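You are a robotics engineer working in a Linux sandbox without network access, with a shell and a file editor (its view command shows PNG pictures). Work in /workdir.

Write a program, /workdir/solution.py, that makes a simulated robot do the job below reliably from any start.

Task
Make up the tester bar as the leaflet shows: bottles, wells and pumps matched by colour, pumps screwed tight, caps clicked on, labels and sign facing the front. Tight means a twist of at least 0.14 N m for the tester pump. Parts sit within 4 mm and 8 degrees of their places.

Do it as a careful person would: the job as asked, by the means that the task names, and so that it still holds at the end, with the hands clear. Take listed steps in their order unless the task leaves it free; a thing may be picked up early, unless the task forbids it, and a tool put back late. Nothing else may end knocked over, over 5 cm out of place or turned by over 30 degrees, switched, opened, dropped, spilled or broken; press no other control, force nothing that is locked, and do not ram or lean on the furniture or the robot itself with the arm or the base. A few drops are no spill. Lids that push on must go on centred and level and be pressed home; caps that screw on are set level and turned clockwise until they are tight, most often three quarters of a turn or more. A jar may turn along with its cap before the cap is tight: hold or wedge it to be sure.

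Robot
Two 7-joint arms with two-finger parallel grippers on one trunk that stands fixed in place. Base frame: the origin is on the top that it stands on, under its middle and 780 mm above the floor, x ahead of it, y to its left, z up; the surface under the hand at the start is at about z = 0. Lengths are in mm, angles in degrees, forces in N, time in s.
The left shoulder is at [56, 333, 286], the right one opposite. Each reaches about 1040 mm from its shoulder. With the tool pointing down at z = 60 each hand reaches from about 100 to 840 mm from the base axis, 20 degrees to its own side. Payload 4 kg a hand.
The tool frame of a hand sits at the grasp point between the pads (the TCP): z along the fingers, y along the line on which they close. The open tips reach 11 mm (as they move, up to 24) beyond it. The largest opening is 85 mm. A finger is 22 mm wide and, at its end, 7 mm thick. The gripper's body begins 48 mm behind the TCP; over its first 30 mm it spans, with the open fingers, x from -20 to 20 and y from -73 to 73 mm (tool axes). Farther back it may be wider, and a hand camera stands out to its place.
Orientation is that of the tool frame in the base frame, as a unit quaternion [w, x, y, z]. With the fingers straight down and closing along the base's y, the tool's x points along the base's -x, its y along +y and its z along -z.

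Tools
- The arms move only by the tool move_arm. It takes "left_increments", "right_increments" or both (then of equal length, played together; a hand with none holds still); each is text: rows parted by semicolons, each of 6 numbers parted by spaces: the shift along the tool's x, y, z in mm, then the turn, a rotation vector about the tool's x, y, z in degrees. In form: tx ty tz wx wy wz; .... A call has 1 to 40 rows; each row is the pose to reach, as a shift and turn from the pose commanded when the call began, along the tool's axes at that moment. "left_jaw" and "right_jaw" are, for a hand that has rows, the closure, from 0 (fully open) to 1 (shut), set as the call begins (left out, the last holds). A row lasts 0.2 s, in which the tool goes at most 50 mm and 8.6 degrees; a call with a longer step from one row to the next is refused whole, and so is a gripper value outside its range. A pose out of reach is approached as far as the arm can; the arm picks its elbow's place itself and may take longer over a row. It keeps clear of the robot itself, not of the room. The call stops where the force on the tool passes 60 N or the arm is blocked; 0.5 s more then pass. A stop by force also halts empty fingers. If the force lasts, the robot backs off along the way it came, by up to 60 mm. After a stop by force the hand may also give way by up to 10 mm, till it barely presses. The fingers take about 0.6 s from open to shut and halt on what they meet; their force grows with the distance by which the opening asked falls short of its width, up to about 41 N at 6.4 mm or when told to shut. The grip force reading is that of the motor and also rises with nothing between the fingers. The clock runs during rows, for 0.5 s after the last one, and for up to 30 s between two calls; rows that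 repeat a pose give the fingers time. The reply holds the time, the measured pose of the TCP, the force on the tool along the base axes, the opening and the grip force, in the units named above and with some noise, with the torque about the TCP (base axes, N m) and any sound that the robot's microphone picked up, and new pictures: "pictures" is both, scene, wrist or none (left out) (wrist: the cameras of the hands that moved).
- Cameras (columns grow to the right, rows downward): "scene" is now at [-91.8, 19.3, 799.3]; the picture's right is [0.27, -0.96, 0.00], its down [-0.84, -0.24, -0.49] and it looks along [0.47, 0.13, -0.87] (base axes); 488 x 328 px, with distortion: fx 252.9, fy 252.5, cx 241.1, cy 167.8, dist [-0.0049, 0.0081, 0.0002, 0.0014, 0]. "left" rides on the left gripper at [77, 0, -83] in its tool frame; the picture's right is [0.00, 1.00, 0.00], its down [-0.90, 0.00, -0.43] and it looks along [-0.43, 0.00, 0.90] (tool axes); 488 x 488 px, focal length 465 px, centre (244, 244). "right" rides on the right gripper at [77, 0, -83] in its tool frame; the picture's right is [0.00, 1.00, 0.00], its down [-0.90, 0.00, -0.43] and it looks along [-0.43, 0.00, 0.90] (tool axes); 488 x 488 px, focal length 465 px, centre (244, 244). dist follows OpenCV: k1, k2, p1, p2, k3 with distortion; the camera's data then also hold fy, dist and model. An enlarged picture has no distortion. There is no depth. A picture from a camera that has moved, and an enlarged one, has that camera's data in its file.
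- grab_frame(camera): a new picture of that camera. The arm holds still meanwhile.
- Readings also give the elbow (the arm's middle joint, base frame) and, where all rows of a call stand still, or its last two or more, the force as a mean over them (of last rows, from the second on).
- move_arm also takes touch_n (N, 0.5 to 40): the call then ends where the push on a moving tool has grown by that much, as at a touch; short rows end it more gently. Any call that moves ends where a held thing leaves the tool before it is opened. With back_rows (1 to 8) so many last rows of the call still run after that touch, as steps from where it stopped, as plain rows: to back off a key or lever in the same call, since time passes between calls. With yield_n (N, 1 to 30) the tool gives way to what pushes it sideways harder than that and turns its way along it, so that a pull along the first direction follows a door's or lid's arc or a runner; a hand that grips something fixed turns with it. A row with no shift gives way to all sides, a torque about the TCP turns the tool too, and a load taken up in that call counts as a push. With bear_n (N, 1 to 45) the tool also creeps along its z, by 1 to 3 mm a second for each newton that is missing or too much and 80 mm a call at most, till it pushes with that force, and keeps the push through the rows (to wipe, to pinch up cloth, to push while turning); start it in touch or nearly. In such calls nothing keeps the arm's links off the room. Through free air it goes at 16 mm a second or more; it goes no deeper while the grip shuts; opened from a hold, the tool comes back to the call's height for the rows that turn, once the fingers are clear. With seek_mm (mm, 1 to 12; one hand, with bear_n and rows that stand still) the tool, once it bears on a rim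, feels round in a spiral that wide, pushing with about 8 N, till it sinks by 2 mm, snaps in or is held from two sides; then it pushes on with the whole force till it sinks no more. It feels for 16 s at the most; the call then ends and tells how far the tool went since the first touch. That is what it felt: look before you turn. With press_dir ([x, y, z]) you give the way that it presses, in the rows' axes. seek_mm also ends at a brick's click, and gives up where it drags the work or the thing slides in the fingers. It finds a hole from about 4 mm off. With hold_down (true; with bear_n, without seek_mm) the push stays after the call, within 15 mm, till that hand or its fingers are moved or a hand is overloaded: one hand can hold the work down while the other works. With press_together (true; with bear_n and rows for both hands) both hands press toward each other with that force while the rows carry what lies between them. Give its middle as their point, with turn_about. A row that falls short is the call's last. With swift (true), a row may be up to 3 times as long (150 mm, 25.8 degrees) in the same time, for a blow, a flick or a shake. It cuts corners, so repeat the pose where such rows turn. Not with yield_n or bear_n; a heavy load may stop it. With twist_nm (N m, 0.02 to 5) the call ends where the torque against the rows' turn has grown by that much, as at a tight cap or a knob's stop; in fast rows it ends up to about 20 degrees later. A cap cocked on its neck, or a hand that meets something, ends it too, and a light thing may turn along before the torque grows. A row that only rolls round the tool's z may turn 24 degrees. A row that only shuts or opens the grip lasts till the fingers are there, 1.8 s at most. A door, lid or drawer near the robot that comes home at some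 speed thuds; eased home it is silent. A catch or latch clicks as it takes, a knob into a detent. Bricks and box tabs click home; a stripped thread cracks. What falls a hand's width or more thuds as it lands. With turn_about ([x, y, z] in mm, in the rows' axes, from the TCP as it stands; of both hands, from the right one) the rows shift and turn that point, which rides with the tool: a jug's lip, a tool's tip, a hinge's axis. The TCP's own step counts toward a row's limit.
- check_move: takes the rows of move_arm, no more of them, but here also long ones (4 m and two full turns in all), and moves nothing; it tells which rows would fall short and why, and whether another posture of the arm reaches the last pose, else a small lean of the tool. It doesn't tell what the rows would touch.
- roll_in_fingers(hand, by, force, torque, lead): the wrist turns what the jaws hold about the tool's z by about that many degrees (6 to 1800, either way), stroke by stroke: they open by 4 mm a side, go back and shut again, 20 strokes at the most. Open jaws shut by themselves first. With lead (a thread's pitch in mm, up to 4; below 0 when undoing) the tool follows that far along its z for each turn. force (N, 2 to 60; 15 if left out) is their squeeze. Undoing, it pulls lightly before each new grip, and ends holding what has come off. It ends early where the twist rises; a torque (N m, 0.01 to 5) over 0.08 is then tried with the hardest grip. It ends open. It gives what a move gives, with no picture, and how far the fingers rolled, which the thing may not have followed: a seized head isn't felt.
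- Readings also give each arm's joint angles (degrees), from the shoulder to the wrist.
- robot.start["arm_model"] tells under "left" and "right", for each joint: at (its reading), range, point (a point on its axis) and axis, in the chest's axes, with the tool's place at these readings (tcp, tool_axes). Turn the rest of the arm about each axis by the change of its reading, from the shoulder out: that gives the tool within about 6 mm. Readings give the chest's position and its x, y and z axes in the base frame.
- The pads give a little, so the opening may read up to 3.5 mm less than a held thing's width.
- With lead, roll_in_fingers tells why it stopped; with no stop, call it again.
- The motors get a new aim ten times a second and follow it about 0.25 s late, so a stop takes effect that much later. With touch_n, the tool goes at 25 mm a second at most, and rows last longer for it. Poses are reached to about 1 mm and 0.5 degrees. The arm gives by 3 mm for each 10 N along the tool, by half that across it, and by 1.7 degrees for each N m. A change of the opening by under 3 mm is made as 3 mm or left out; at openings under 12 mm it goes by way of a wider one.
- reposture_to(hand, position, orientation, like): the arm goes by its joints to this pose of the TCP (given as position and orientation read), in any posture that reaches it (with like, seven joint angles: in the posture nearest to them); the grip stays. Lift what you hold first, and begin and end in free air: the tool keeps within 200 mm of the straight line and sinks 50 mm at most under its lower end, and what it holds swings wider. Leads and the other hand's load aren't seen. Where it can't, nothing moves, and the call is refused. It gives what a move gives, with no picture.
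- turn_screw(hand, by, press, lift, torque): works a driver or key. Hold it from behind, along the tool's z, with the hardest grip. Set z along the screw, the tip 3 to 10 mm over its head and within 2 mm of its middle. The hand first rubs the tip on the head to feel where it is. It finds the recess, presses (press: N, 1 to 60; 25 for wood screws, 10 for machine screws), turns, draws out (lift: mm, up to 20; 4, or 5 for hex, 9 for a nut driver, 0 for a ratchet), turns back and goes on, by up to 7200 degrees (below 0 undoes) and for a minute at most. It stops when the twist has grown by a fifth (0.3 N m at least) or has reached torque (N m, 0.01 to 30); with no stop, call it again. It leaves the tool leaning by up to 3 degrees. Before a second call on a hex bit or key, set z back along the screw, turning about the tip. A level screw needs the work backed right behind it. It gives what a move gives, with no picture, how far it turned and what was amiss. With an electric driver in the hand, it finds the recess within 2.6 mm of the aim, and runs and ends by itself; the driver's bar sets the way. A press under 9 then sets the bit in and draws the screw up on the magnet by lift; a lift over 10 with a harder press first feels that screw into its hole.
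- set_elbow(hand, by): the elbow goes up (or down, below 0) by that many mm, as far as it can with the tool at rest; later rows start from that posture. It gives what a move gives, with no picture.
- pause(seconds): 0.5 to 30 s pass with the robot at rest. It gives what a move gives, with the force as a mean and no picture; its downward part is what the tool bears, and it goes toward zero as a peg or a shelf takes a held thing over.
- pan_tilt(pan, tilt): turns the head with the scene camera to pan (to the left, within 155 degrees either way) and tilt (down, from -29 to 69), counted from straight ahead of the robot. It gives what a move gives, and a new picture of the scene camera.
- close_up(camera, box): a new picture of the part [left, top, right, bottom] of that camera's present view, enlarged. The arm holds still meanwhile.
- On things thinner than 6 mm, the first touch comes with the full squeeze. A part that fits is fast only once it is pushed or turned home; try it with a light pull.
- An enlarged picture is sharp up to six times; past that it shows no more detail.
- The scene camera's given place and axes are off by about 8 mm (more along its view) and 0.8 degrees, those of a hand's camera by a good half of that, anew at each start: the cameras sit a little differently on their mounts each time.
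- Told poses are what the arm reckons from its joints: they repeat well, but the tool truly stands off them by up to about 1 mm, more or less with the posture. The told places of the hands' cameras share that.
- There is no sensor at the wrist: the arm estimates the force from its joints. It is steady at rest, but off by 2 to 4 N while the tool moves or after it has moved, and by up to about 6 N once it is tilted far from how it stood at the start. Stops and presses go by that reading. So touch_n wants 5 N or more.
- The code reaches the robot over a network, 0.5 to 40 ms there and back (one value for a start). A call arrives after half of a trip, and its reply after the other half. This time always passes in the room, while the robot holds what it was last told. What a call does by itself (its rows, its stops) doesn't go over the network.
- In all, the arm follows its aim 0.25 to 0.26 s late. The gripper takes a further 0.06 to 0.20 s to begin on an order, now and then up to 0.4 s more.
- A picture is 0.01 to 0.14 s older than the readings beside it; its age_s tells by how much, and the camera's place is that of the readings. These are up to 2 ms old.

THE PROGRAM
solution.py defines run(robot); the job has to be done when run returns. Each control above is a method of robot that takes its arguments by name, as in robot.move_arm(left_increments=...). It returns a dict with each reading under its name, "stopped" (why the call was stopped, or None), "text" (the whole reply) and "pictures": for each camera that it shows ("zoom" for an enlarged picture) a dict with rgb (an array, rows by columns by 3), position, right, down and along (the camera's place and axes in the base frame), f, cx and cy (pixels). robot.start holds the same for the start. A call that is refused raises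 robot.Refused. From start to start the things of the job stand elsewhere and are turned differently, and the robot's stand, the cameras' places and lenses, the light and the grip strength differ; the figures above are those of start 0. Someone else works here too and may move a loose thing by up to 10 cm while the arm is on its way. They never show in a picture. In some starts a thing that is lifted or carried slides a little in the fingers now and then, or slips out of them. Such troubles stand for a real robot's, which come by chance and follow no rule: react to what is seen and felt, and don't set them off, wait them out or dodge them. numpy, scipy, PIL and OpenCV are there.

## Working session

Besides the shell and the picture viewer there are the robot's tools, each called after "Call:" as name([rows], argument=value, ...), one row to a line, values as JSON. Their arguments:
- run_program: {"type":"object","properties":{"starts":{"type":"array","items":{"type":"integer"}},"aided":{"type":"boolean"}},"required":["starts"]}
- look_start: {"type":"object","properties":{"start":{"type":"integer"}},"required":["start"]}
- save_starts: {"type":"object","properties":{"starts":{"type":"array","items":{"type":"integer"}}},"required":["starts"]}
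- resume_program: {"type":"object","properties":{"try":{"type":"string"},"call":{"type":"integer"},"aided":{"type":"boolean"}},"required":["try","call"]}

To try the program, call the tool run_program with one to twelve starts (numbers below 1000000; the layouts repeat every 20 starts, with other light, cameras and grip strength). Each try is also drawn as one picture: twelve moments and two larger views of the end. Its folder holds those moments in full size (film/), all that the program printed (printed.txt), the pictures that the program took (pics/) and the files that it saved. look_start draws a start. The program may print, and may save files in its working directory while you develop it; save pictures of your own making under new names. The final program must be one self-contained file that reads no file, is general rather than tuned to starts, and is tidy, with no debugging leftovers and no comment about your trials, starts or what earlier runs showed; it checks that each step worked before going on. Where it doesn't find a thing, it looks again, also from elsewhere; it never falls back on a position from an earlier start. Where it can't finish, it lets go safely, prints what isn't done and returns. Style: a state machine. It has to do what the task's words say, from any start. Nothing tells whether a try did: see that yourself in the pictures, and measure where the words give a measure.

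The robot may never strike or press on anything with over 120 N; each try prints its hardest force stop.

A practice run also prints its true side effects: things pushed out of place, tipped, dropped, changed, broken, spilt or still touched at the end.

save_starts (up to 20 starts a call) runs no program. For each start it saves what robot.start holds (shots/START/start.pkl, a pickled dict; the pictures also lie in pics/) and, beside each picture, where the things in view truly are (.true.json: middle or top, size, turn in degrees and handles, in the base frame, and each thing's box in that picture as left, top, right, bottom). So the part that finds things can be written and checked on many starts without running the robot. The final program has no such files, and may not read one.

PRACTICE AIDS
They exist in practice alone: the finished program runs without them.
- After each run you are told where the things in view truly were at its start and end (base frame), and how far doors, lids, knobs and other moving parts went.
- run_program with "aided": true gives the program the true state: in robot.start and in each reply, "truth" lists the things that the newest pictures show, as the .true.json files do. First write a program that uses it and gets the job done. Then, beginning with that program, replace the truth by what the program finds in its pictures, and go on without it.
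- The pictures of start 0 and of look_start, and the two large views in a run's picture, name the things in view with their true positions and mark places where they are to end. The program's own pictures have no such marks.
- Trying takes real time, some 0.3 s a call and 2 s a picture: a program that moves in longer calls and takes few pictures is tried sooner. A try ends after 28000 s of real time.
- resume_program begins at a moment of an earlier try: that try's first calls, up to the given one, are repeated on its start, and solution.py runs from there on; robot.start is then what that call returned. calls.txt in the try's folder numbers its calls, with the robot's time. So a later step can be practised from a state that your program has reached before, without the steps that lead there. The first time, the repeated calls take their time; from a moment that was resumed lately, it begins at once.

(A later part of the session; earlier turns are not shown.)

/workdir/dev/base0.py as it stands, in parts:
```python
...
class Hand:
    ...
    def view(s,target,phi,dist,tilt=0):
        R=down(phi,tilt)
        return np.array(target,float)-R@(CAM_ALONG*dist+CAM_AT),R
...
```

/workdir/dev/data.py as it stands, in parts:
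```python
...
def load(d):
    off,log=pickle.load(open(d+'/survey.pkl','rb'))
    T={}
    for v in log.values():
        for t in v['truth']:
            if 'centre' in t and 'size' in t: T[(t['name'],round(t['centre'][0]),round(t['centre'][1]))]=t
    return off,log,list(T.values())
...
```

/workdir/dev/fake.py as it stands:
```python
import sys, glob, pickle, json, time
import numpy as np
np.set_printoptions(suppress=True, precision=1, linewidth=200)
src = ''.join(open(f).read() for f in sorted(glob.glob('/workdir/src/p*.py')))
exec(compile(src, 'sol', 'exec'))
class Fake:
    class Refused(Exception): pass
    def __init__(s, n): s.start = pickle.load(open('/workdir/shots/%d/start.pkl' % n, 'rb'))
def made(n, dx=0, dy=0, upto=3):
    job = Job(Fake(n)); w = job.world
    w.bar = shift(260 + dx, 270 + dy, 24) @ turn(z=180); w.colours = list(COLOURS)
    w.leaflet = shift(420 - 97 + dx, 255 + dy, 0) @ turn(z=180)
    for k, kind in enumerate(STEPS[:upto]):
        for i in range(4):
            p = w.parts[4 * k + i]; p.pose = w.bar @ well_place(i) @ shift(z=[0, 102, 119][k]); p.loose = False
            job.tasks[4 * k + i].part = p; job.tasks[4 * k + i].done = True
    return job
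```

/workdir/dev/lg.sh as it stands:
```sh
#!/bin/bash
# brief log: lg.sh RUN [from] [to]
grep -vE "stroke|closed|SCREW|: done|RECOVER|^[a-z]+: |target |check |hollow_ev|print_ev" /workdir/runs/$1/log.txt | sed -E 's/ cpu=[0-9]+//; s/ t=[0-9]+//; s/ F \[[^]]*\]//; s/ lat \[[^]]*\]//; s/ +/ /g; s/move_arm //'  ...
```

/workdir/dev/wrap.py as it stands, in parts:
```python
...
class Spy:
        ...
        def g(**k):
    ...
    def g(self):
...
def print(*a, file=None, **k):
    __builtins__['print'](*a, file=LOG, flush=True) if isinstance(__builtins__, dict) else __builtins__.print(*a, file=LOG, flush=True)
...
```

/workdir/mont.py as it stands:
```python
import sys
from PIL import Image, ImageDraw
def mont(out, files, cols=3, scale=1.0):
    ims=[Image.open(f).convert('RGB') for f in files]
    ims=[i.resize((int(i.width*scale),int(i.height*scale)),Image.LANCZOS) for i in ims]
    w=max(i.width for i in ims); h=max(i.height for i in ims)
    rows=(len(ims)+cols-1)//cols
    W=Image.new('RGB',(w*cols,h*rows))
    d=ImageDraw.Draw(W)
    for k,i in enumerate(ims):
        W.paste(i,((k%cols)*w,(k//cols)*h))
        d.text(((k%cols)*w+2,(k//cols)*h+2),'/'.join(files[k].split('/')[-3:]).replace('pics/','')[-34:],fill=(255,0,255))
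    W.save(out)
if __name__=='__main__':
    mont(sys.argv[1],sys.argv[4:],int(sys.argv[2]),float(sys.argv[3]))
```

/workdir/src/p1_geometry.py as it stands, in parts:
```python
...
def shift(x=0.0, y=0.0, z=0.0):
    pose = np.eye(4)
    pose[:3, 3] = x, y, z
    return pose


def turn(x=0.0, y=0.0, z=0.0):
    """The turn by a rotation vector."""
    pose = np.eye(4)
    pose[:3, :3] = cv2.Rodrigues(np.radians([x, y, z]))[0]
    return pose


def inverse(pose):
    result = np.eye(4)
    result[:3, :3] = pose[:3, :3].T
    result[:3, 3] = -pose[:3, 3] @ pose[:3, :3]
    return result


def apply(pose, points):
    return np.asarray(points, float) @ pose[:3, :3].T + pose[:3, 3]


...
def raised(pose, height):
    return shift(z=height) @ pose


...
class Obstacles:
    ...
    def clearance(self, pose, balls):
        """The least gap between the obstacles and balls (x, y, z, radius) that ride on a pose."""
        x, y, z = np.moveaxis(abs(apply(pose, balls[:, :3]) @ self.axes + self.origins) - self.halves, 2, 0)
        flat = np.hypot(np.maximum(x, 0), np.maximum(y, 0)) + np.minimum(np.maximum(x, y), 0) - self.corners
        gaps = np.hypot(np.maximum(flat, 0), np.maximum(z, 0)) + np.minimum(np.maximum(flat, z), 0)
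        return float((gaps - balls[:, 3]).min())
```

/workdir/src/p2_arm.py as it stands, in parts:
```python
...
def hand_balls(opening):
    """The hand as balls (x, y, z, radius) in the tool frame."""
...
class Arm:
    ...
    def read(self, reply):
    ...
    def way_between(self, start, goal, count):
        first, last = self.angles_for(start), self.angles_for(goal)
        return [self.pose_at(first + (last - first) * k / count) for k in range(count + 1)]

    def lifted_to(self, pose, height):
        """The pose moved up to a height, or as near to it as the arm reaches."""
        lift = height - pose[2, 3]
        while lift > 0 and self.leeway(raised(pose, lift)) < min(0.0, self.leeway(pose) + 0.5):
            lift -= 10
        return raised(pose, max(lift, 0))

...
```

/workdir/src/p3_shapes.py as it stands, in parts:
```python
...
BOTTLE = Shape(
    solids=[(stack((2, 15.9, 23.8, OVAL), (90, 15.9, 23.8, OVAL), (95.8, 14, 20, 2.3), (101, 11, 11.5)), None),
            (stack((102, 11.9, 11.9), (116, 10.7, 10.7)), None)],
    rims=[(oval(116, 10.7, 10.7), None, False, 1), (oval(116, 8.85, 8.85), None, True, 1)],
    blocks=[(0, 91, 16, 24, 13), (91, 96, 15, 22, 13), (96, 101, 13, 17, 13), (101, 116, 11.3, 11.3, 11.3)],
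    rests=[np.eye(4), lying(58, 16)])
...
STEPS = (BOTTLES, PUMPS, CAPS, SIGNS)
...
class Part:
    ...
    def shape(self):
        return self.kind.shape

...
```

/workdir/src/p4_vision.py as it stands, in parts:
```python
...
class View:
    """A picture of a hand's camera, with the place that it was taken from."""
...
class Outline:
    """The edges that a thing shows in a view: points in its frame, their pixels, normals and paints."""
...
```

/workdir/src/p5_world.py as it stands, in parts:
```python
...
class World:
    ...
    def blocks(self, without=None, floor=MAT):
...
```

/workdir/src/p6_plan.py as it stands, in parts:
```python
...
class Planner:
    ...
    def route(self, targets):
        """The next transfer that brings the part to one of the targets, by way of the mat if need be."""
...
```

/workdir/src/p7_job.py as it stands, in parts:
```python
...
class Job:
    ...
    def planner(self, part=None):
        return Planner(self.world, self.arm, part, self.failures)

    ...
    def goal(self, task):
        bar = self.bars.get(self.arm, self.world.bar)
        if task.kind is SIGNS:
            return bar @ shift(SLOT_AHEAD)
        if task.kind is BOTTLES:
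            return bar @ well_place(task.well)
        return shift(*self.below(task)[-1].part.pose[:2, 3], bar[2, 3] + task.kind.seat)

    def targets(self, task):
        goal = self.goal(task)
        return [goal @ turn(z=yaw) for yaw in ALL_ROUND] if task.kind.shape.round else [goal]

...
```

```bash
cd /workdir && dev/lg.sh 014_start11 | grep -vE "poke \((1.2|-1.2|0, 1.2|0, -1.2|2.4|-2.4).* gap [12][0-9]" | cut -c1-135; cat > dev/track.py <<'EOF'
import sys, pickle, numpy as np
def records(run):
    with open('/workdir/runs/%s/data.pkl' % run, 'rb') as f:
        while True:
            try: yield pickle.load(f)
            except EOFError: return
if __name__ == '__main__':
    for r in records(sys.argv[1]):
        print(r['n'], r['colour'], r['kind'], [(t['centre'], t['tilt']) for t in r['truth'] if t['name'] == sys.argv[2] and t['centre'][1] > 430])
EOF
python3 dev/track.py 014_start1 "tester bottle" | head -12
```

```text
 brown bottle [335.9 614.3 66. ] | orange bottle [413.6 609.2 66. ] | yellow bottle [340.5 510.5 66. ] | green bottle [415.4 521.3 66. 
#97 PICK left yellow bottle at [340.4 510.8 66. ] slant 0 w32 cost 4 lean 0/0 side 7/-90 final well 2
 #113 grip [-0.7 0. 1.8 0.1 0.5 -0.3] m 0.66 open 30.8 TRUE [-0.6 -0.1 -0.3] tilt 0
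 #121 poke (0, 0) gap -0.3 touch
#133 PICK left green bottle at [415.3 521.9 66. ] slant 0 w32 cost 8 lean 8/8 side 81/90 final well 3
 #147 STOP stopped in row 8 (left hand): the held thing left the tool; the comman heard: thud
TROUBLE #147 carry the left arm fell short of its aim (stopped in row 8 (left hand): the held thing left the tool; the commanded pose i
#167 PICK left brown bottle at [335.8 615.3 66. ] slant 0 w32 cost 8 lean 15/15 side 99/90 final well 0
 #185 grip [-4.8 0.4 3.7 0.2 -1.4 2.8] m 0.68 open 30.8 TRUE [-0.1 -0.5 -0.5] tilt 0
 #188 grip [ 0.4 -0.2 -0.2 -0. 0.3 0. ] m 0.67 open 30.8 TRUE [ 5.6 -0.5 -3.4] tilt 1
 #196 poke (0, 0) gap 23.8 touch
 #201 poke (0, 0) gap 23.5 touch
 #233 grip [-0.4 0. -0.4 0. 1.4 -0.4] m 0.65 open 30.8 TRUE [ 5.6 -0. -4.6] tilt 2
 #241 poke (0, 0) gap 23.7 touch
 #244 poke (0, 0) gap 23.6 touch
 #272 grip [-0.6 0.3 0.1 0.2 1.9 0.3] m 0.58 open 30.8 TRUE [ 6.5 -0.8 -4.2] tilt 3
 #279 poke (0, 0) gap 23.6 touch
 #283 poke (0, 0) gap 23.4 touch
TROUBLE #311 seat the brown bottle does not go into its place
#343 PICK left brown bottle at [244.1 0.6 66. ] slant 0 w32 cost 6 lean 8/8 side -86/-90 final well 0
 #361 grip [-4.4 -0.4 2.5 -0.2 -2.7 0.1] m 0.77 open 30.8 TRUE [-0.6 0.1 -0.3] tilt 1
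 #364 grip [ 0.5 0.2 0. -0. 0.5 0.6] m 0.72 open 30.8 TRUE [ 4.9 1. -2.6] tilt 3
 #372 poke (0, 0) gap 22.3 touch
 #377 poke (0, 0) gap 22.5 touch
 #408 grip [ 0.4 -0. -0.4 -0.3 0.7 0.3] m 0.74 open 30.8 TRUE [ 4.7 0.9 -2. ] tilt 3
 #414 poke (0, 0) gap 22.2 touch
 #419 poke (0, 0) gap 22.4 touch
 #445 grip [-0.9 -0.1 -0.3 -0.1 1.1 0.2] m 0.75 open 30.8 TRUE [ 5.2 0.4 -2.8] tilt 5
 #450 poke (0, 0) gap 22.4 touch
 #455 poke (0, 0) gap 22.2 touch
TROUBLE #481 seat the brown bottle does not go into its place
#513 PICK left brown bottle at [245.5 -18.4 66. ] slant 0 w32 cost 6 lean 8/8 side 90/90 final well 0
 #532 grip [-1.2 0.1 1.3 0.1 0.4 -1.2] m 0.67 open 30.8 TRUE [-0.3 -0.1 -0.5] tilt 0
 #540 poke (0, 0) gap -0.0 touch
#551 PICK left orange bottle at [414.2 610.1 66. ] slant 0 w32 cost 9 lean 15/15 side 76/90 final well 1
 #570 grip [-1. 0.2 1. 0.5 0.1 -0.7] m 0.73 open 30.8 TRUE [ 0.6 -0.4 0.2] tilt 0
 #575 poke (0, 0) gap -0.0 touch
TROUBLE #586 choose no bottle can be got for its place
#593 PICK left brown pump at [ 440.2 -172.3 121. ] slant 0 w30 cost 5 lean 0/0 side -140/40 final well 0
 #607 STOP stopped in row 4 (left hand): the held thing left the tool; the comman 
TROUBLE #607 carry the left arm fell short of its aim (stopped in row 4 (left hand): the held thing left the tool; the commanded pose i
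#622 PICK left brown pump at [ 439.1 -172. 121. ] slant 0 w30 cost 5 lean 0/0 side -140/40 final well 0
 #641 grip [-0.4 0.1 0.2 0.1 -0.6 -0. ] m 0.72 open 29.5 TRUE [-0.9 -0.4 -0.1] tilt 0
 #647 grip [-0.3 0.2 -0.3 0.2 -0.1 -0. ] m 0.71 open 29.5 TRUE [-1.2 -0.1 -0.1] tilt 0
 #651 poke (0, 0) gap 0.3 touch
#711 PICK left orange pump at [ 370. -172.3 121. ] slant 0 w30 cost 5 lean 0/0 side -80/-80 final well 1
 #730 grip [ 0.5 -0.1 0.4 0. -0.3 -0. ] m 0.69 open 30.0 TRUE [-0.4 0.3 0.4] tilt 0
 #734 grip [ 0.2 -0.2 0.1 -0. 0.1 -0. ] m 0.63 open 30.0 TRUE [-0.9 -0.1 -0.5] tilt 0
 #742 poke (0, 0) gap 8.8 touch
 #747 poke (0, 0) gap 8.9 touch
 #752 poke (1.2, 0) gap -0.2 touch
#811 PICK left yellow pump at [ 439.8 -242.2 121. ] slant 0 w30 cost 5 lean 8/8 side 180/-40 final well 2
 #830 grip [ 0.8 0. -0.1 -0.1 -0.2 -0. ] m 0.68 open 30.0 TRUE [-1.1 0.8 0.3] tilt 0
 #836 grip [ 0.6 -0.1 0.2 -0.1 -0.1 0. ] m 0.70 open 30.0 TRUE [-0.9 -0.3 0.2] tilt 0
 #844 poke (0, 0) gap 9.0 touch
 #849 poke (0, 0) gap 8.5 touch
 #854 poke (1.2, 0) gap -0.1 touch
#936 PICK left blue cap at [ 218.6 -151.4 21.2] slant 90 w26 cost 35 lean 0/0 side 142/-0 STAGE well 0
 #953 grip [ 1.1 0.2 -0.5 -0. -0.5 -0. ] m 0.57 open 26.5 TRUE [ 1. -0.3 -0.3] tilt 90
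 #961 poke (0, 0) gap 0.5 touch
#970 PICK left blue cap at [244.9 -11.7 21.2] slant 90 w26 cost 23 lean 37/53 side -0/80 final well 0
TROUBLE #975 pick the blue cap is no longer where it was
#1002 PICK left blue cap at [285.8 -92.5 21.2] slant 90 w26 cost 20 lean 37/53 side -110/80 final well 0
 #1022 grip [-0.5 0.1 -0.2 -0. -0.7 -0. ] m 0.68 open 26.0 TRUE [-0.1 -0.1 -0.3] tilt 0
 #1030 poke (0, 0) gap 9.9 touch
 #1035 poke (0, 0) gap 10.1 touch
 #1045 poke (-1.2, 0) gap 1.6 touch
 #1046 push z 143.9 20 False
 #1047 heard: snap
 #1047 push z 133.2 28 True
#1060 PICK left blue cap at [ 280. -158.4 21.2] slant 90 w26 cost 41 lean 45/45 side 90/80 final well 1
 #1081 grip [ 0.3 0.1 0.5 -0. -1.5 0. ] m 0.79 open 26.0 TRUE [ 0.2 -0.4 -0.3] tilt 1
 #1089 poke (0, 0) gap 1.9 touch
 #1090 push z 143.3 20 False
 #1091 heard: snap
 #1091 push z 134.7 28 True
#1102 PICK left blue cap at [ 231.5 -233.3 21.2] slant 90 w26 cost 55 lean 30/60 side 53/40 STAGE well 2
 #1122 grip [-0.2 0.1 0.7 0. 0.2 -0. ] m 0.69 open 26.5 TRUE [-0. -0.1 0.9] tilt 0
 #1127 poke (0, 0) gap 0.8 touch
#1141 PICK left blue cap at [245.8 -11. 25. ] slant 0 w26 cost 1 lean 0/0 side 160/180 final well 2
 #1156 grip [ 0.3 -0.2 -0.5 0.1 -0.9 0. ] m 0.66 open 26.0 TRUE [ 0.7 0.1 -0.6] tilt 0
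 #1164 poke (0, 0) gap 1.9 touch
 #1165 push z 144.2 20 False
 #1166 heard: snap
 #1166 push z 138.6 28 True
#1186 PICK left red sign at [249.7 576.8 21. ] slant 0 w4 cost 30 lean 0/0 side -90/-90 STAGE well None
 #1206 grip [-5.1 -0. 1.4 -0.1 0.8 -0.1] m 0.82 open 4.1 TRUE [-1.4 -0.3 -0.4] tilt 0
 #1209 grip [ 1.1 0. 0.6 -0.1 0. 0. ] m 0.82 open 4.1 TRUE [ 3.1 0.2 -2. ] tilt 0
 #1217 poke (0, 0) gap -0.9 touch
#1226 PICK right red sign at [245.2 -15. 29. ] slant 0 w4 cost 19 lean 0/0 side 90/90 final well None
 #1252 grip [-0.9 -0.4 1.2 0.5 -0.6 -0. ] m 0.85 open 4.1 TRUE [-0.4 0.4 0. ] tilt 0
 #1260 poke (0, 0) gap 0.5 touch
#1265 REVIEW 
#1265 FINISH 
Not done: bottle of the green well, pump of the green well, cap of the green well
END calls 1271 pics 123 ['bottle of the green well', 'pump of the green well', 'cap of the green well']
119 brown bottle [([429.0, 618.0, 66.0], 0), ([294.0, 468.0, 33.0], 82), ([415.0, 522.0, 66.0], 0)]
122 brown bottle [([429.0, 618.0, 66.0], 0), ([294.0, 468.0, 33.0], 82), ([415.0, 522.0, 66.0], 0)]
125 brown bottle [([429.0, 618.0, 66.0], 0), ([294.0, 468.0, 33.0], 82), ([415.0, 522.0, 66.0], 0)]
175 green bottle [([429.0, 618.0, 66.0], 0), ([296.0, 468.0, 32.0], 81)]
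178 green bottle [([429.0, 618.0, 66.0], 0), ([296.0, 468.0, 32.0], 81)]
217 green bottle [([429.0, 618.0, 66.0], 0), ([296.0, 468.0, 32.0], 82)]
262 green bottle [([429.0, 618.0, 66.0], 0), ([296.0, 468.0, 32.0], 82)]
265 green bottle [([429.0, 618.0, 66.0], 0), ([296.0, 468.0, 32.0], 82)]
354 green bottle [([429.0, 618.0, 66.0], 0), ([295.0, 469.0, 32.0], 82)]
392 orange bottle [([295.0, 469.0, 32.0], 82)]
442 green pump [([295.0, 469.0, 32.0], 82)]
448 green pump [([295.0, 469.0, 32.0], 82)]
```

```bash
cd /workdir && sed -n '96,121p' runs/014_start1/calls.txt | tr '\n' ';'; echo; ls runs/014_start1/pics | grep png | sed -n '20,34p' | tr '\n' ' '; ls runs/014_start1/film
```

```text
96 168.6 s move_arm;97 168.6 s grab_frame;98 176.4 s reposture_to;99 177.3 s move_arm;100 178.0 s move_arm;101 178.0 s grab_frame;102 183.0 s reposture_to;103 184.5 s move_arm;104 186.0 s move_arm;105 186.7 s move_arm;106 186.7 s grab_frame;107 187.6 s move_arm;108 189.9 s move_arm;109 191.0 s move_arm;110 191.9 s move_arm;111 192.8 s move_arm;112 193.7 s move_arm;113 195.2 s move_arm;114 196.5 s move_arm;115 197.4 s move_arm;116 199.5 s reposture_to;117 200.4 s move_arm;118 201.1 s move_arm;119 201.1 s grab_frame;120 202.3 s move_arm;121 203.0 s move_arm;
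1015_left.png 1023_left.png 1027_left.png 1031_left.png 1037_left.png 1052_left.png 1055_left.png 105_left.png 1069_left.png 1081_right.png 1093_right.png 1106_right.png 110_left.png 114_left.png 119_left.png 00_0s.png
01_57s.png
02_93s.png
03_167s.png
04_231s.png
05_356s.png
06_491s.png
07_718s.png
08_839s.png
09_1033s.png
10_1211s.png
11_1452s.png
```

```bash
cd /workdir && ls runs/014_start1/pics | grep png | sort -n | sed -n '20,32p' | tr '\n' ' '; python3 mont.py /tmp/m.png 3 0.9 runs/014_start1/pics/105_left.png runs/014_start1/pics/110_left.png runs/014_start1/pics/123_left.png runs/014_start1/film/03_167s.png runs/014_start1/film/04_231s.png
```

```text
110_left.png 114_left.png 119_left.png 124_left.png 130_left.png 144_left.png 147_left.png 150_left.png 162_left.png 169_left.png 174_left.png 179_left.png 183_left.png Traceback (most recent call last):
  File "/workdir/mont.py", line 15, in <module>
    mont(sys.argv[1],sys.argv[4:],int(sys.argv[2]),float(sys.argv[3]))
    ~~~~^^^^^^^^^^^^^^^^^^^^^^^^^^^^^^^^^^^^^^^^^^^^^^^^^^^^^^^^^^^^^^
  File "/workdir/mont.py", line 4, in mont
    ims=[Image.open(f).convert('RGB') for f in files]
         ~~~~~~~~~~^^^
    fp = builtins.open(filename, "rb")
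FileNotFoundError: [Errno 2] No such file or directory: 'runs/014_start1/pics/123_left.png'
```

View /tmp/m.png

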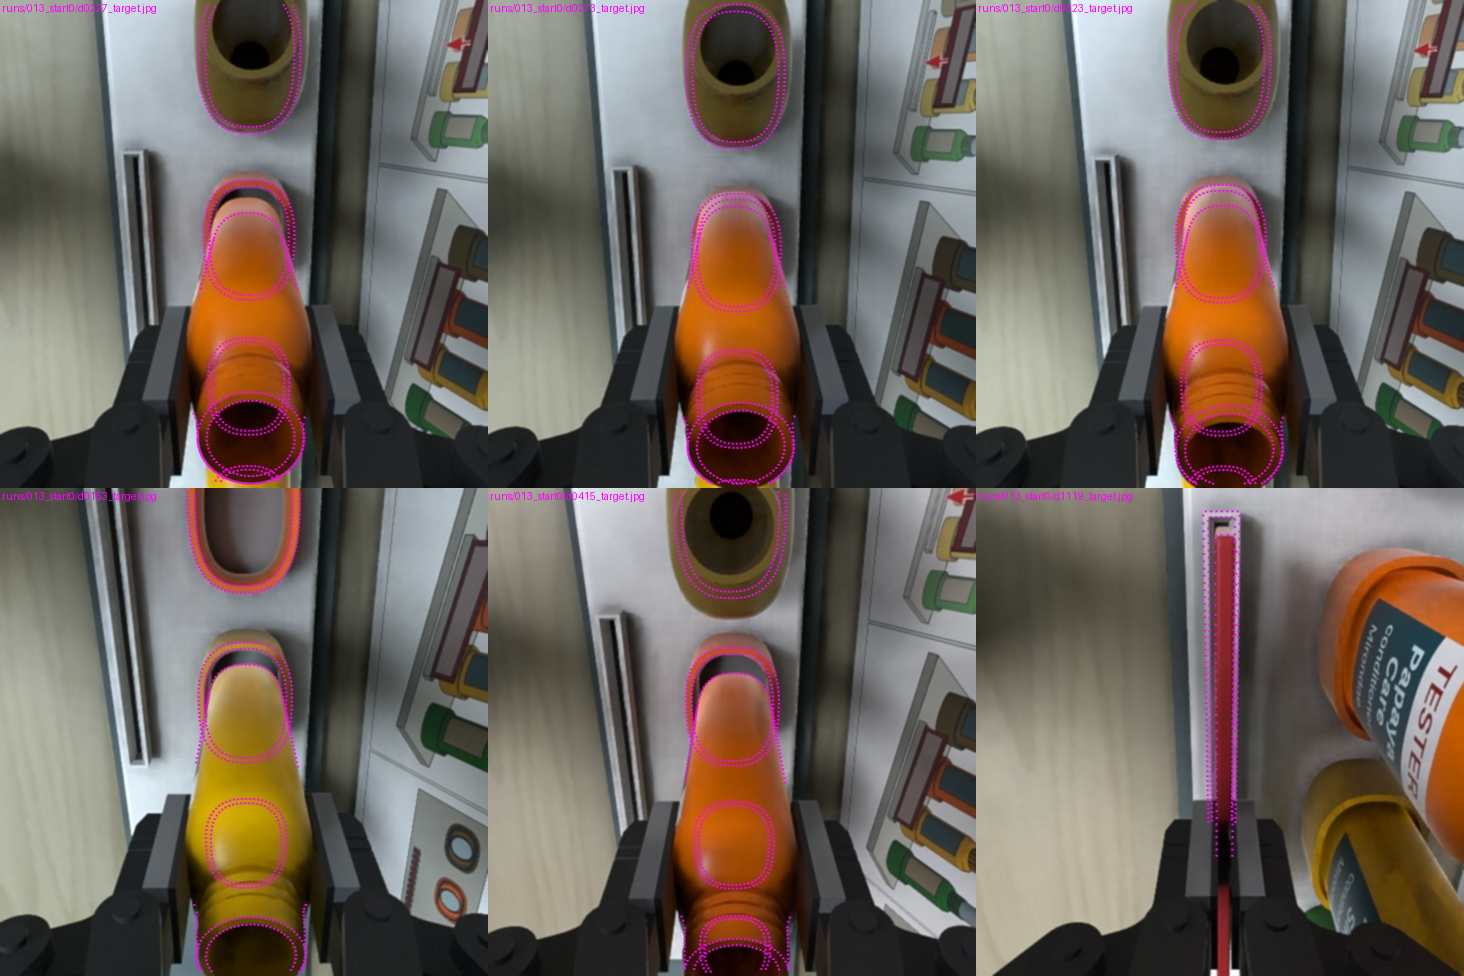

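```bash
cd /workdir && python3 mont.py /tmp/m2.png 3 0.8 runs/014_start1/pics/105_left.png runs/014_start1/pics/110_left.png runs/014_start1/pics/124_left.png && cat > dev/p2.py <<'EOF'
exec(open('/workdir/dev/fake.py').read())
job = made(1, upto=0); w = job.world
for p, (x, y, a) in zip(w.parts, ((336,615,-82),(429,618,64),(340,525,-70),(415,522,-96))): p.pose = shift(x, y, 8) @ turn(z=a-90)
w.parts[-1].pose = shift(245, 575, 8) @ turn(z=180)
part = w.parts[0]; plan = job.planner(part).route(job.targets(job.tasks[0])); arm = plan.arm
start = raised(part.pose @ plan.hold, 20); goal = raised(plan.target @ plan.hold, 40)
balls = hand_balls(31); load = part.shape.balls; balls = np.vstack([balls, np.c_[apply(inverse(plan.hold), load[:, :3]), load[:, 3]]])
O = Obstacles(w.blocks(part))
for h in max(start[2,3], goal[2,3]) + np.arange(0, 200, 25):
    a, b = arm.lifted_to(start, h), arm.lifted_to(goal, h)
    way = arm.way_between(a, b, 30); g = np.array([O.clearance(p, balls) for p in way])
    print(h, g.min(), g[0], g[-1], [p[:3,3].round().tolist() for p in way[::10]])
EOF
python3 dev/p2.py
```

```text
160.84428909986514 -28.742279878290276 39.74187745015918 11.999999999999943 [[336.0, 617.0, 161.0], [330.0, 533.0, 167.0], [304.0, 455.0, 167.0], [260.0, 389.0, 161.0]]
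185.84428909986514 -19.160350140878762 40.05277264239156 37.00000000000013 [[336.0, 617.0, 186.0], [329.0, 533.0, 194.0], [303.0, 455.0, 194.0], [260.0, 389.0, 186.0]]
210.84428909986514 -3.807026213427946 47.350859693451355 61.999999999999886 [[336.0, 617.0, 211.0], [329.0, 533.0, 220.0], [303.0, 455.0, 220.0], [260.0, 389.0, 211.0]]
235.84428909986514 21.53137769988188 59.315525914415375 87.0 [[336.0, 617.0, 236.0], [328.0, 533.0, 245.0], [302.0, 455.0, 245.0], [260.0, 389.0, 236.0]]
260.84428909986514 46.88878528893524 72.2922507606418 94.05452991571164 [[336.0, 617.0, 261.0], [328.0, 532.0, 271.0], [302.0, 455.0, 271.0], [260.0, 389.0, 261.0]]
285.84428909986514 72.03319238100958 89.59967726449108 94.05452991571167 [[336.0, 617.0, 286.0], [328.0, 532.0, 296.0], [302.0, 455.0, 296.0], [260.0, 389.0, 286.0]]
310.84428909986514 94.0545299157115 109.48604059826563 94.0545299157115 [[336.0, 617.0, 311.0], [328.0, 532.0, 321.0], [301.0, 455.0, 321.0], [260.0, 389.0, 311.0]]
335.84428909986514 94.05452991571158 130.92175981844497 94.05452991571158 [[336.0, 617.0, 336.0], [328.0, 532.0, 347.0], [301.0, 455.0, 347.0], [260.0, 389.0, 336.0]]
```

View /tmp/m2.png

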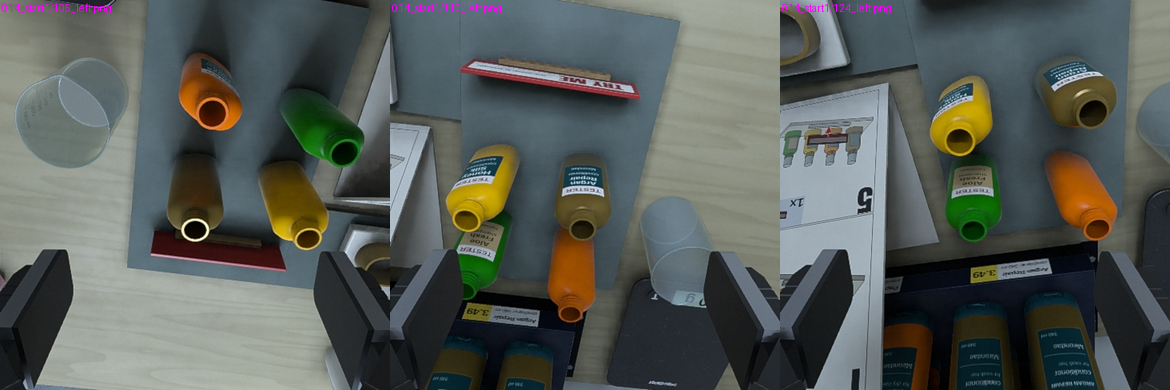

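```bash
cd /workdir && sed -n 6,10p runs/014_start1/log.txt | cut -c1-100; dev/lg.sh 014_start3 | grep -vE "poke \((1.2|-1.2|0, 1.2|0, -1.2|2.4|-2.4).* gap [12][0-9]|push|snap" | cut -c1-135
```

```text
   print_evidence -0.52
   print_evidence 1.00
   print_evidence -1.00
   print_evidence 1.00
#101 t=178 cpu=14 PICK left brown bottle at [336.4 615.   66. ] slant 0 w32 cost 6 lean 8/8 side 100
 brown bottle [334.6 614.7 66. ] | orange bottle [412.4 609.8 66. ] | yellow bottle [339.5 524.8 66. ] | green bottle [402.5 536.9 66. 
#98 PICK left green bottle at [402.6 536.9 66. ] slant 0 w32 cost 7 lean 0/0 side -5/90 final well 3
 #117 grip [-4.1 -0.5 2.1 -0.3 -2.9 -1.9] m 0.71 open 30.8 TRUE [ 0.4 0.2 -0.4] tilt 0
 #120 grip [ 0.2 0.1 -0.1 -0. 0.3 -0.1] m 0.69 open 30.8 TRUE [ 5.8 0.2 -1.4] tilt 3
 #123 poke (0, 0) gap 23.0 touch
 #127 poke (0, 0) gap 22.8 touch
 #159 grip [-1.8 -0. -1.3 0.4 3.7 1.1] m 0.69 open 30.8 TRUE [ 7.5 0.2 -2.3] tilt 9
 #162 grip [ 1.2 0.1 -0.5 -0.1 0.9 1. ] m 0.67 open 30.8 TRUE [ 7.5 0.9 -1.7] tilt 5
 #169 poke (0, 0) gap 23.9 touch
 #174 poke (0, 0) gap 23.8 touch
 #207 grip [ 0.4 0.2 -0.6 0. 4.7 1.4] m 0.67 open 30.8 TRUE [ 8.4 0.3 -1.9] tilt 9
 #210 grip [-0.4 0.2 -0.3 0. -0. 0.2] m 0.63 open 30.8 TRUE [ 6.4 0.2 -1.9] tilt 4
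 #218 poke (0, 0) gap 24.1 touch
 #223 poke (0, 0) gap 24.2 touch
TROUBLE #253 seat the green bottle does not go into its place
#283 PICK left green bottle at [224.1 6.3 66. ] slant 0 w32 cost 0 lean 0/0 side -91/-90 final well 3
 #301 grip [-1.6 1. 1.7 0.4 0.6 1.5] m 0.68 open 30.8 TRUE [-0.2 0.3 -0.7] tilt 0
 #307 poke (0, 0) gap 0.0 touch
#319 PICK left yellow bottle at [339.4 524.8 66. ] slant 0 w32 cost 3 lean 0/0 side 111/90 final well 2
 #338 grip [-2.3 -0.6 1.8 -0.7 0.9 -2.3] m 0.74 open 30.8 TRUE [ 0. -0.1 -0.3] tilt 1
 #341 grip [-0.1 -0. 0.1 -0. -0.1 -0.7] m 0.75 open 30.8 TRUE [ 1.8 0.8 -2.2] tilt 1
 #349 poke (0, 0) gap -1.8 touch
#360 PICK left brown bottle at [334.7 614.8 66. ] slant 0 w32 cost 8 lean 15/15 side 98/90 final well 0
 #378 grip [-2.5 -0.6 2.1 -0.1 1. 0.4] m 0.60 open 30.8 TRUE [ 0. 0.1 -0.2] tilt 0
 #381 grip [ 0.3 0.1 0.3 -0. 0. -0.3] m 0.60 open 30.8 TRUE [ 2. 0.3 -1.7] tilt 1
 #389 poke (0, 0) gap -0.9 touch
#400 PICK left orange bottle at [412.8 609.9 66. ] slant 0 w32 cost 9 lean 15/15 side 75/90 final well 1
 #419 grip [-0.4 -0.3 1.6 -0.3 -0. -1. ] m 0.73 open 30.8 TRUE [ 0.1 -0.1 1.1] tilt 1
 #427 poke (0, 0) gap 0.7 touch
#438 PICK left green pump at [ 369.2 -241.4 121. ] slant 0 w30 cost 3 lean 0/0 side 40/100 final well 3
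 #457 grip [ 0.7 -0.4 0.7 -0. -0.8 -0. ] m 0.68 open 29.5 TRUE [-0.2 -0.4 0.6] tilt 0
 #463 grip [ 0.2 -0.1 -0.1 0. -0.2 -0. ] m 0.69 open 29.5 TRUE [-0.9 0.4 -0.6] tilt 1
 #471 poke (0, 0) gap -0.5 touch
#527 PICK left orange pump at [ 369.4 -171.6 121. ] slant 0 w30 cost 5 lean 0/0 side 0/100 final well 1
 #545 grip [-0.8 0.2 4.1 1. 3.1 0. ] m 0.51 open 30.0 TRUE [ 1. 0.2 -0.3] tilt 0
 #548 grip [ 2.6 -0.9 -4.2 -1.1 -3.6 -0. ] m 0.62 open 30.0 TRUE [ 0.1 0.4 -4.3] tilt 3
 #551 grip [-0.3 -0. -0.2 0. 0.1 -0. ] m 0.62 open 30.0 TRUE [-0.9 0.3 -0.3] tilt 0
 #554 grip [ 0.8 -0.1 -0.8 0.1 0.1 -0. ] m 0.64 open 30.0 TRUE [-0.1 0.4 -0. ] tilt 1
 #562 poke (0, 0) gap 9.0 touch
 #565 poke (0, 0) gap 9.1 touch
 #570 poke (1.2, 0) gap 0.3 touch
#636 PICK left brown pump at [ 439.5 -171.8 121. ] slant 0 w30 cost 5 lean 0/0 side -120/-60 final well 0
 #655 grip [-0.9 0.2 -0. -0. -0.6 -0. ] m 0.66 open 29.5 TRUE [-1.9 0.1 -0.2] tilt 0
 #659 grip [-0.4 0.4 0.1 -0.1 -0.1 0. ] m 0.64 open 29.5 TRUE [-1. 0.2 -0.2] tilt 0
 #667 poke (0, 0) gap 9.0 touch
 #672 poke (0, 0) gap 0.2 touch
#731 PICK left yellow pump at [ 439.4 -241.3 121. ] slant 0 w30 cost 5 lean 8/8 side 160/-60 final well 2
 #749 grip [-0.3 0.2 0.4 0.1 -0.6 0. ] m 0.72 open 29.5 TRUE [-1.4 -0. 0.6] tilt 0
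 #755 grip [-0.2 0.1 0.4 -0. -0.3 0. ] m 0.73 open 29.5 TRUE [-1.2 0.4 0.6] tilt 0
 #760 poke (0, 0) gap 8.4 touch
 #762 poke (0, 0) gap 8.3 touch
 #767 poke (1.2, 0) gap -0.2 touch
#852 PICK left blue cap at [ 216.3 -240.2 25. ] slant 0 w26 cost 3 lean 0/0 side -60/0 final well 0
 #871 grip [-0.1 0.1 -1.1 -0.1 -0.8 -0. ] m 0.72 open 26.5 TRUE [-0.4 0.1 0.1] tilt 0
 #879 poke (0, 0) gap 2.0 touch
#886 PRESS 
#900 PICK left blue cap at [ 280.1 -240.3 25. ] slant 0 w26 cost 19 lean 8/8 side 20/0 final well 1
 #919 grip [ 0.7 0. -0.9 0. -0.8 0. ] m 0.73 open 26.0 TRUE [ 0.9 0. -0.2] tilt 0
 #926 poke (0, 0) gap 1.7 touch
#940 PICK left blue cap at [ 207.2 -156.8 21.3] slant 90 w26 cost 35 lean 0/0 side -145/180 STAGE well 2
 #956 grip [ 0.5 -0.1 0.1 0. -0.7 -0. ] m 0.84 open 26.5 TRUE [-0.8 0.1 0.1] tilt 90
 #964 poke (0, 0) gap 0.4 touch
#973 PICK left blue cap at [223.8 -9.9 21.2] slant 90 w26 cost 24 lean 45/45 side -180/80 final well 2
TROUBLE #976 pick the left arm fell short of its aim (out of reach)
#983 PICK left blue cap at [223.8 -10.1 21.2] slant 90 w26 cost 25 lean 37/53 side 0/-100 final well 2
 #1002 grip [ 0.5 0.3 1. -0.1 -0. 0. ] m 0.47 open 26.5 TRUE [0.5 0.2 0.7] tilt 0
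 #1009 poke (0, 0) gap 10.3 touch
 #1013 poke (0, 0) gap 10.1 touch
 #1023 poke (-1.2, 0) gap 1.6 touch
#1036 PICK left blue cap at [ 278.5 -150.1 21.2] slant 90 w26 cost 43 lean 37/53 side 60/-120 final well 3
TROUBLE #1044 pick the hand met something on its way to the blue cap
TROUBLE #1046 choose there is no free way for the left arm
TROUBLE #1048 choose there is no free way for the left arm
TROUBLE #1049 choose there is no free way for the left arm
#1065 PICK left red sign at [248.9 571.6 29. ] slant 0 w4 cost 31 lean 0/0 side -90/-90 STAGE well None
 #1085 grip [-0.6 0.7 -2.5 -0.3 -2.7 0.3] m 0.74 open 4.1 TRUE [-0.5 -0.4 0. ] tilt 0
 #1088 grip [-1. 0.1 0.3 -0. 0.9 -0.3] m 0.83 open 4.1 TRUE [ 1.2 -1.3 1.9] tilt 3
 #1096 poke (0, 0) gap 2.8 touch
#1105 PICK right red sign at [225.2 -12.1 29. ] slant 0 w4 cost 21 lean 0/0 side 90/90 final well None
 #1130 grip [-0.6 0.2 1.2 -0.3 1.8 -0.1] m 0.72 open 4.1 TRUE [-0.2 0.2 -0.3] tilt 0
 #1138 poke (0, 0) gap 1.5 touch
#1143 REVIEW 
#1143 FINISH 
Not done: cap of the green well
END calls 1149 pics 111 ['cap of the green well']
```

```bash
cd /workdir && dev/lg.sh 014_start8 1 | grep -vE "poke \((1.2|-1.2|0, 1.2|0, -1.2|2.4|-2.4).* gap [12][0-9]|push|snap" | cut -c1-165
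```

```text
#4 SURVEY 
 right mount [ 3. 2. -7.1 0.3 0. -0.6] bar [210.6 269.5 23. ] 179.9
 left mount [-3.5 -0.2 5.2 0.3 0.3 0.2] bar [210.3 270.5 24.4] 179.9
 ['brown', 'orange', 'yellow', 'green'] leaflet [375.2 251.5 0.4] clutter [([208.0, -314.0], [30.0, 20.0]), ([363.0, -208.0], [73.0, 75.0])]
 brown bottle [271.9 605.5 66. ] | orange bottle [381.2 607.3 66. ] | yellow bottle [289.8 525.4 66. ] | green bottle [365.1 522.3 66. ] | brown pump 
#96 PICK left brown bottle at [272.3 605.8 66. ] slant 0 w32 cost 13 lean 22/22 side 10/90 final well 0
 #114 grip [-7.3 0.1 2.8 -0.1 0.2 2.1] m 0.57 open 30.8 TRUE [-0.4 0.5 0.3] tilt 0
 #117 grip [ 0.2 -0. -0.6 0. 0.4 0.1] m 0.58 open 30.8 TRUE [ 7.4 0.4 -2.6] tilt 0
 #122 poke (0, 0) gap 26.2 touch
 #127 poke (0, 0) gap 25.9 touch
 #156 grip [-1.4 -0.2 0.2 0.2 0.4 -0.3] m 0.60 open 30.8 TRUE [ 8.6 0.2 -3.5] tilt 3
 #163 poke (0, 0) gap 25.7 touch
 #168 poke (0, 0) gap 25.6 touch
 #199 grip [-1.9 0.1 -0.1 0.1 3.9 -0.4] m 0.58 open 30.8 TRUE [ 8.7 0.4 -3.4] tilt 5
 #202 grip [-0. 0. -0.3 0. 2.3 0.7] m 0.52 open 30.8 TRUE [ 9.3 0.2 -3.7] tilt 1
 #205 grip [-0.2 0.1 -7.6 0.1 -2.9 -0.5] m 0.59 open 30.8 TRUE [ 8. 0.3 -2.7] tilt 1
 #213 poke (0, 0) gap 26.0 touch
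 #218 poke (0, 0) gap 25.7 touch
TROUBLE #248 seat the brown bottle does not go into its place
#283 PICK right brown bottle at [185.5 -10.3 66. ] slant 0 w32 cost 12 lean 8/8 side -177/90 final well 0
 #309 grip [-6.2 -0.1 3.4 -0.2 -4.5 1.7] m 0.73 open 30.8 TRUE [-0. -0.5 -0.4] tilt 0
 #312 grip [-0.1 0.1 -0.1 0.5 0.2 1.3] m 0.71 open 30.8 TRUE [ 8.5 -0.4 -3.2] tilt 4
 #320 poke (0, 0) gap 21.2 touch
 #325 poke (0, 0) gap 21.2 touch
 #357 grip [ 0.6 -0. -0.3 0.1 0.7 -0.1] m 0.71 open 30.8 TRUE [ 8.7 -0.9 -2.7] tilt 4
 #365 poke (0, 0) gap 21.3 touch
 #370 poke (0, 0) gap 21.5 touch
 #404 grip [ 1.4 0.1 -0.7 -0.1 1.3 -0.4] m 0.71 open 30.8 TRUE [ 8.1 -0.1 -3.4] tilt 4
 #407 grip [ 0.8 0.1 -0.6 0.1 0.6 -0.4] m 0.74 open 30.8 TRUE [ 6.6 -0.5 -3. ] tilt 3
 #415 poke (0, 0) gap 22.6 touch
 #420 poke (0, 0) gap 22.5 touch
TROUBLE #451 seat the brown bottle does not go into its place
#485 PICK right brown bottle at [194.8 -1.4 66. ] slant 0 w32 cost 12 lean 8/8 side 94/90 final well 0
 #512 grip [-6.6 0.2 3.7 0.2 -4.8 1.5] m 0.71 open 30.8 TRUE [ 0.6 -0.3 0.1] tilt 0
 #515 grip [-0.7 -0.3 0.3 -0.2 -0.7 0.4] m 0.71 open 30.8 TRUE [ 9.2 -0.1 -3.5] tilt 5
 #523 poke (0, 0) gap 20.9 touch
 #528 poke (0, 0) gap 20.9 touch
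 #560 grip [ 0.7 -0.3 -0.5 -0. -0.5 0.1] m 0.66 open 30.8 TRUE [ 9.1 -0. -3.8] tilt 4
 #566 poke (0, 0) gap 21.6 touch
 #571 poke (0, 0) gap 21.4 touch
 #605 grip [ 1.7 -0. -0.4 0.2 -0.7 -0.1] m 0.68 open 30.8 TRUE [ 7.9 0. -3.6] tilt 3
 #613 poke (0, 0) gap 22.0 touch
 #618 poke (0, 0) gap 21.8 touch
TROUBLE #649 seat the brown bottle does not go into its place
#682 PICK right brown bottle at [195.6 -2.2 66. ] slant 0 w32 cost 12 lean 8/8 side 94/90 final well 0
 #706 grip [-1.1 0.2 1.1 0.3 0.2 -0.6] m 0.69 open 30.8 TRUE [ 0.4 -0.2 -0.2] tilt 0
 #714 poke (0, 0) gap 0.3 touch
TROUBLE #719 choose there is no free way for the right arm
TROUBLE #721 choose there is no free way for the right arm
TROUBLE #723 choose there is no free way for the right arm
TROUBLE #724 choose there is no free way for the right arm
TROUBLE #725 choose there is no free way for the right arm
TROUBLE #726 choose there is no free way for the right arm
TROUBLE #727 choose there is no free way for the right arm
TROUBLE #728 choose there is no free way for the right arm
TROUBLE #729 choose there is no free way for the right arm
TROUBLE #730 choose there is no free way for the right arm
TROUBLE #731 choose there is no free way for the right arm
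TROUBLE #732 choose there is no free way for the right arm
#739 PICK right brown pump at [ 390. -172.3 121. ] slant 0 w30 cost 9 lean 15/15 side -20/80 final well 0
 #758 grip [-1. -0. 0.4 -0.2 -0.2 -0. ] m 0.63 open 29.6 TRUE [-1. -0.4 -0.2] tilt 0
 #764 grip [-0.7 0. 0.9 -0.1 -0.7 0. ] m 0.68 open 29.6 TRUE [ 0.1 -0.1 -0.5] tilt 0
 #772 poke (0, 0) gap 9.1 touch
 #777 poke (0, 0) gap 9.3 touch
 #782 poke (1.2, 0) gap 8.7 touch
 #787 poke (-1.2, 0) gap 9.2 touch
 #792 poke (0, 1.2) gap 9.3 touch
 #797 poke (0, -1.2) gap 9.1 touch
 #802 poke (2.4, 0) gap 9.5 touch
 #807 poke (-2.4, 0) gap 9.3 touch
 #811 grip [-0.5 -0.1 0.1 -0.4 0.9 -0. ] m 0.62 open 29.6 TRUE [ 0.5 -0. -0.1] tilt 1
 #817 grip [-0.3 0. 0. -0.1 0.6 0. ] m 0.66 open 29.6 TRUE [ 0.3 -0.3 0.2] tilt 1
 #822 poke (0, 0) gap 9.7 touch
 #827 poke (0, 0) gap 9.9 touch
 #832 poke (1.2, 0) gap 9.8 touch
 #837 poke (-1.2, 0) gap 1.2 touch
 #845 reposture_to STOP stopped (right hand): the force on the tool passed its limit at 74 N ( 
TROUBLE #845 screw the right arm was stopped on its way (stopped (right hand): the force on the tool passed its limit at 74 N (the readings are from a
#927 PICK left blue cap at [ 166.8 -167.4 25. ] slant 0 w26 cost 5 lean 8/8 side 140/20 final well 0
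 #947 grip [-0.2 -0.4 -0.5 -0. 1.5 0. ] m 0.64 open 26.4 TRUE [-0.3 0.4 0.5] tilt 0
 #955 poke (0, 0) gap 1.5 touch
#962 PRESS 
TROUBLE #984 choose no sign can be got for its place
TROUBLE #989 choose no sign can be got for its place
#990 REVIEW 
#990 FINISH 
Not done: bottle of the orange well, bottle of the yellow well, bottle of the green well, pump of the orange well, pump of the yellow well, pump of th
END calls 993 pics 75 ['bottle of the orange well', 'bottle of the yellow well', 'bottle of the green well', 'pump of the orange well', 'pump of the y
```

```bash
cd /workdir && cat > dev/rec.py <<'EOF'
exec(open('/workdir/dev/fake.py').read())
sys.path.insert(0, '/workdir/dev')
from track import records
from sheet import sheet
class FakeArm: pass
KINDS = {k.name: k for k in STEPS}
def view_of(r):
    a = FakeArm(); a.pose, a.opening, a.mount, a.white, a.side = r['pose'], r['opening'], r['mount'], r['white'], r['side']
    return View(a, dict(r['pic'], rgb=cv2.imdecode(r['png'], 1)))
def draw(view, things, zoom=1, box=None):
    im = np.clip(view.rgb * 1.25, 0, 255).astype(np.uint8); x0 = y0 = 0
    if box: x0, y0, w, h = box; im = im[y0:y0 + h, x0:x0 + w]
    im = cv2.resize(im, None, fx=zoom, fy=zoom, interpolation=cv2.INTER_CUBIC)
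    for k, (sh, c, p) in enumerate(things):
        for u in (Outline(view, sh, c, p).pixels - [x0, y0]) * zoom - .5: cv2.circle(im, (int(u[0] * 16), int(u[1] * 16)), 12, (255, 0, 255) if k == 0 else (0, 255, 255), -1, cv2.LINE_AA, 4)
    return im
def firsts(runs, kind):
    for run in runs:
        last = -99
        for r in records(run):
            if r['tag'] == 'grip' and r['kind'] == kind:
                if r['n'] - last > 50: yield run, r
                last = r['n']
EOF
cat dev/sheet.py; cat > dev/g1.py <<'EOF'
exec(open('/workdir/dev/rec.py').read())
ims = []
for run, r in firsts(['014_start1', '014_start3', '014_start8', '014_start11'], 'bottle'):
    v = view_of(r); ims.append(draw(v, [(BOTTLE, r['colour'], r['expected'])], 2, (160, 130, 180, 358)))
print(len(ims))
cv2.imwrite('/tmp/g1.png', np.hstack([ims[i] for i in (1, 4, 7, 8, 11)])[:, :, ::-1])
EOF
python3 dev/g1.py
```

```text
import pickle,sys,numpy as np,cv2,re
def sheet(items,out,cols=5,scale=0.8):
    ims=[]
    for tag,rgb in items:
        im=cv2.resize(np.ascontiguousarray(rgb[:,:,::-1]),None,fx=scale,fy=scale,interpolation=cv2.INTER_AREA)
        cv2.putText(im,tag,(3,12),0,.45,(255,0,255),1,cv2.LINE_AA); ims.append(im)
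    while len(ims)%cols: ims.append(ims[0]*0)
    cv2.imwrite(out,np.vstack([np.hstack(ims[i:i+cols]) for i in range(0,len(ims),cols)]))
if __name__=='__main__':
    items=[]
    for d in sys.argv[4:]:
        off,log=pickle.load(open(f'runs/{d}/survey.pkl','rb'))
        items+=[(d[4:]+' '+k,v['pic']['rgb']) for k,v in log.items() if re.match(sys.argv[1],k)]
    sheet(items,'pics/a.png',int(sys.argv[2]),float(sys.argv[3]))
12
```

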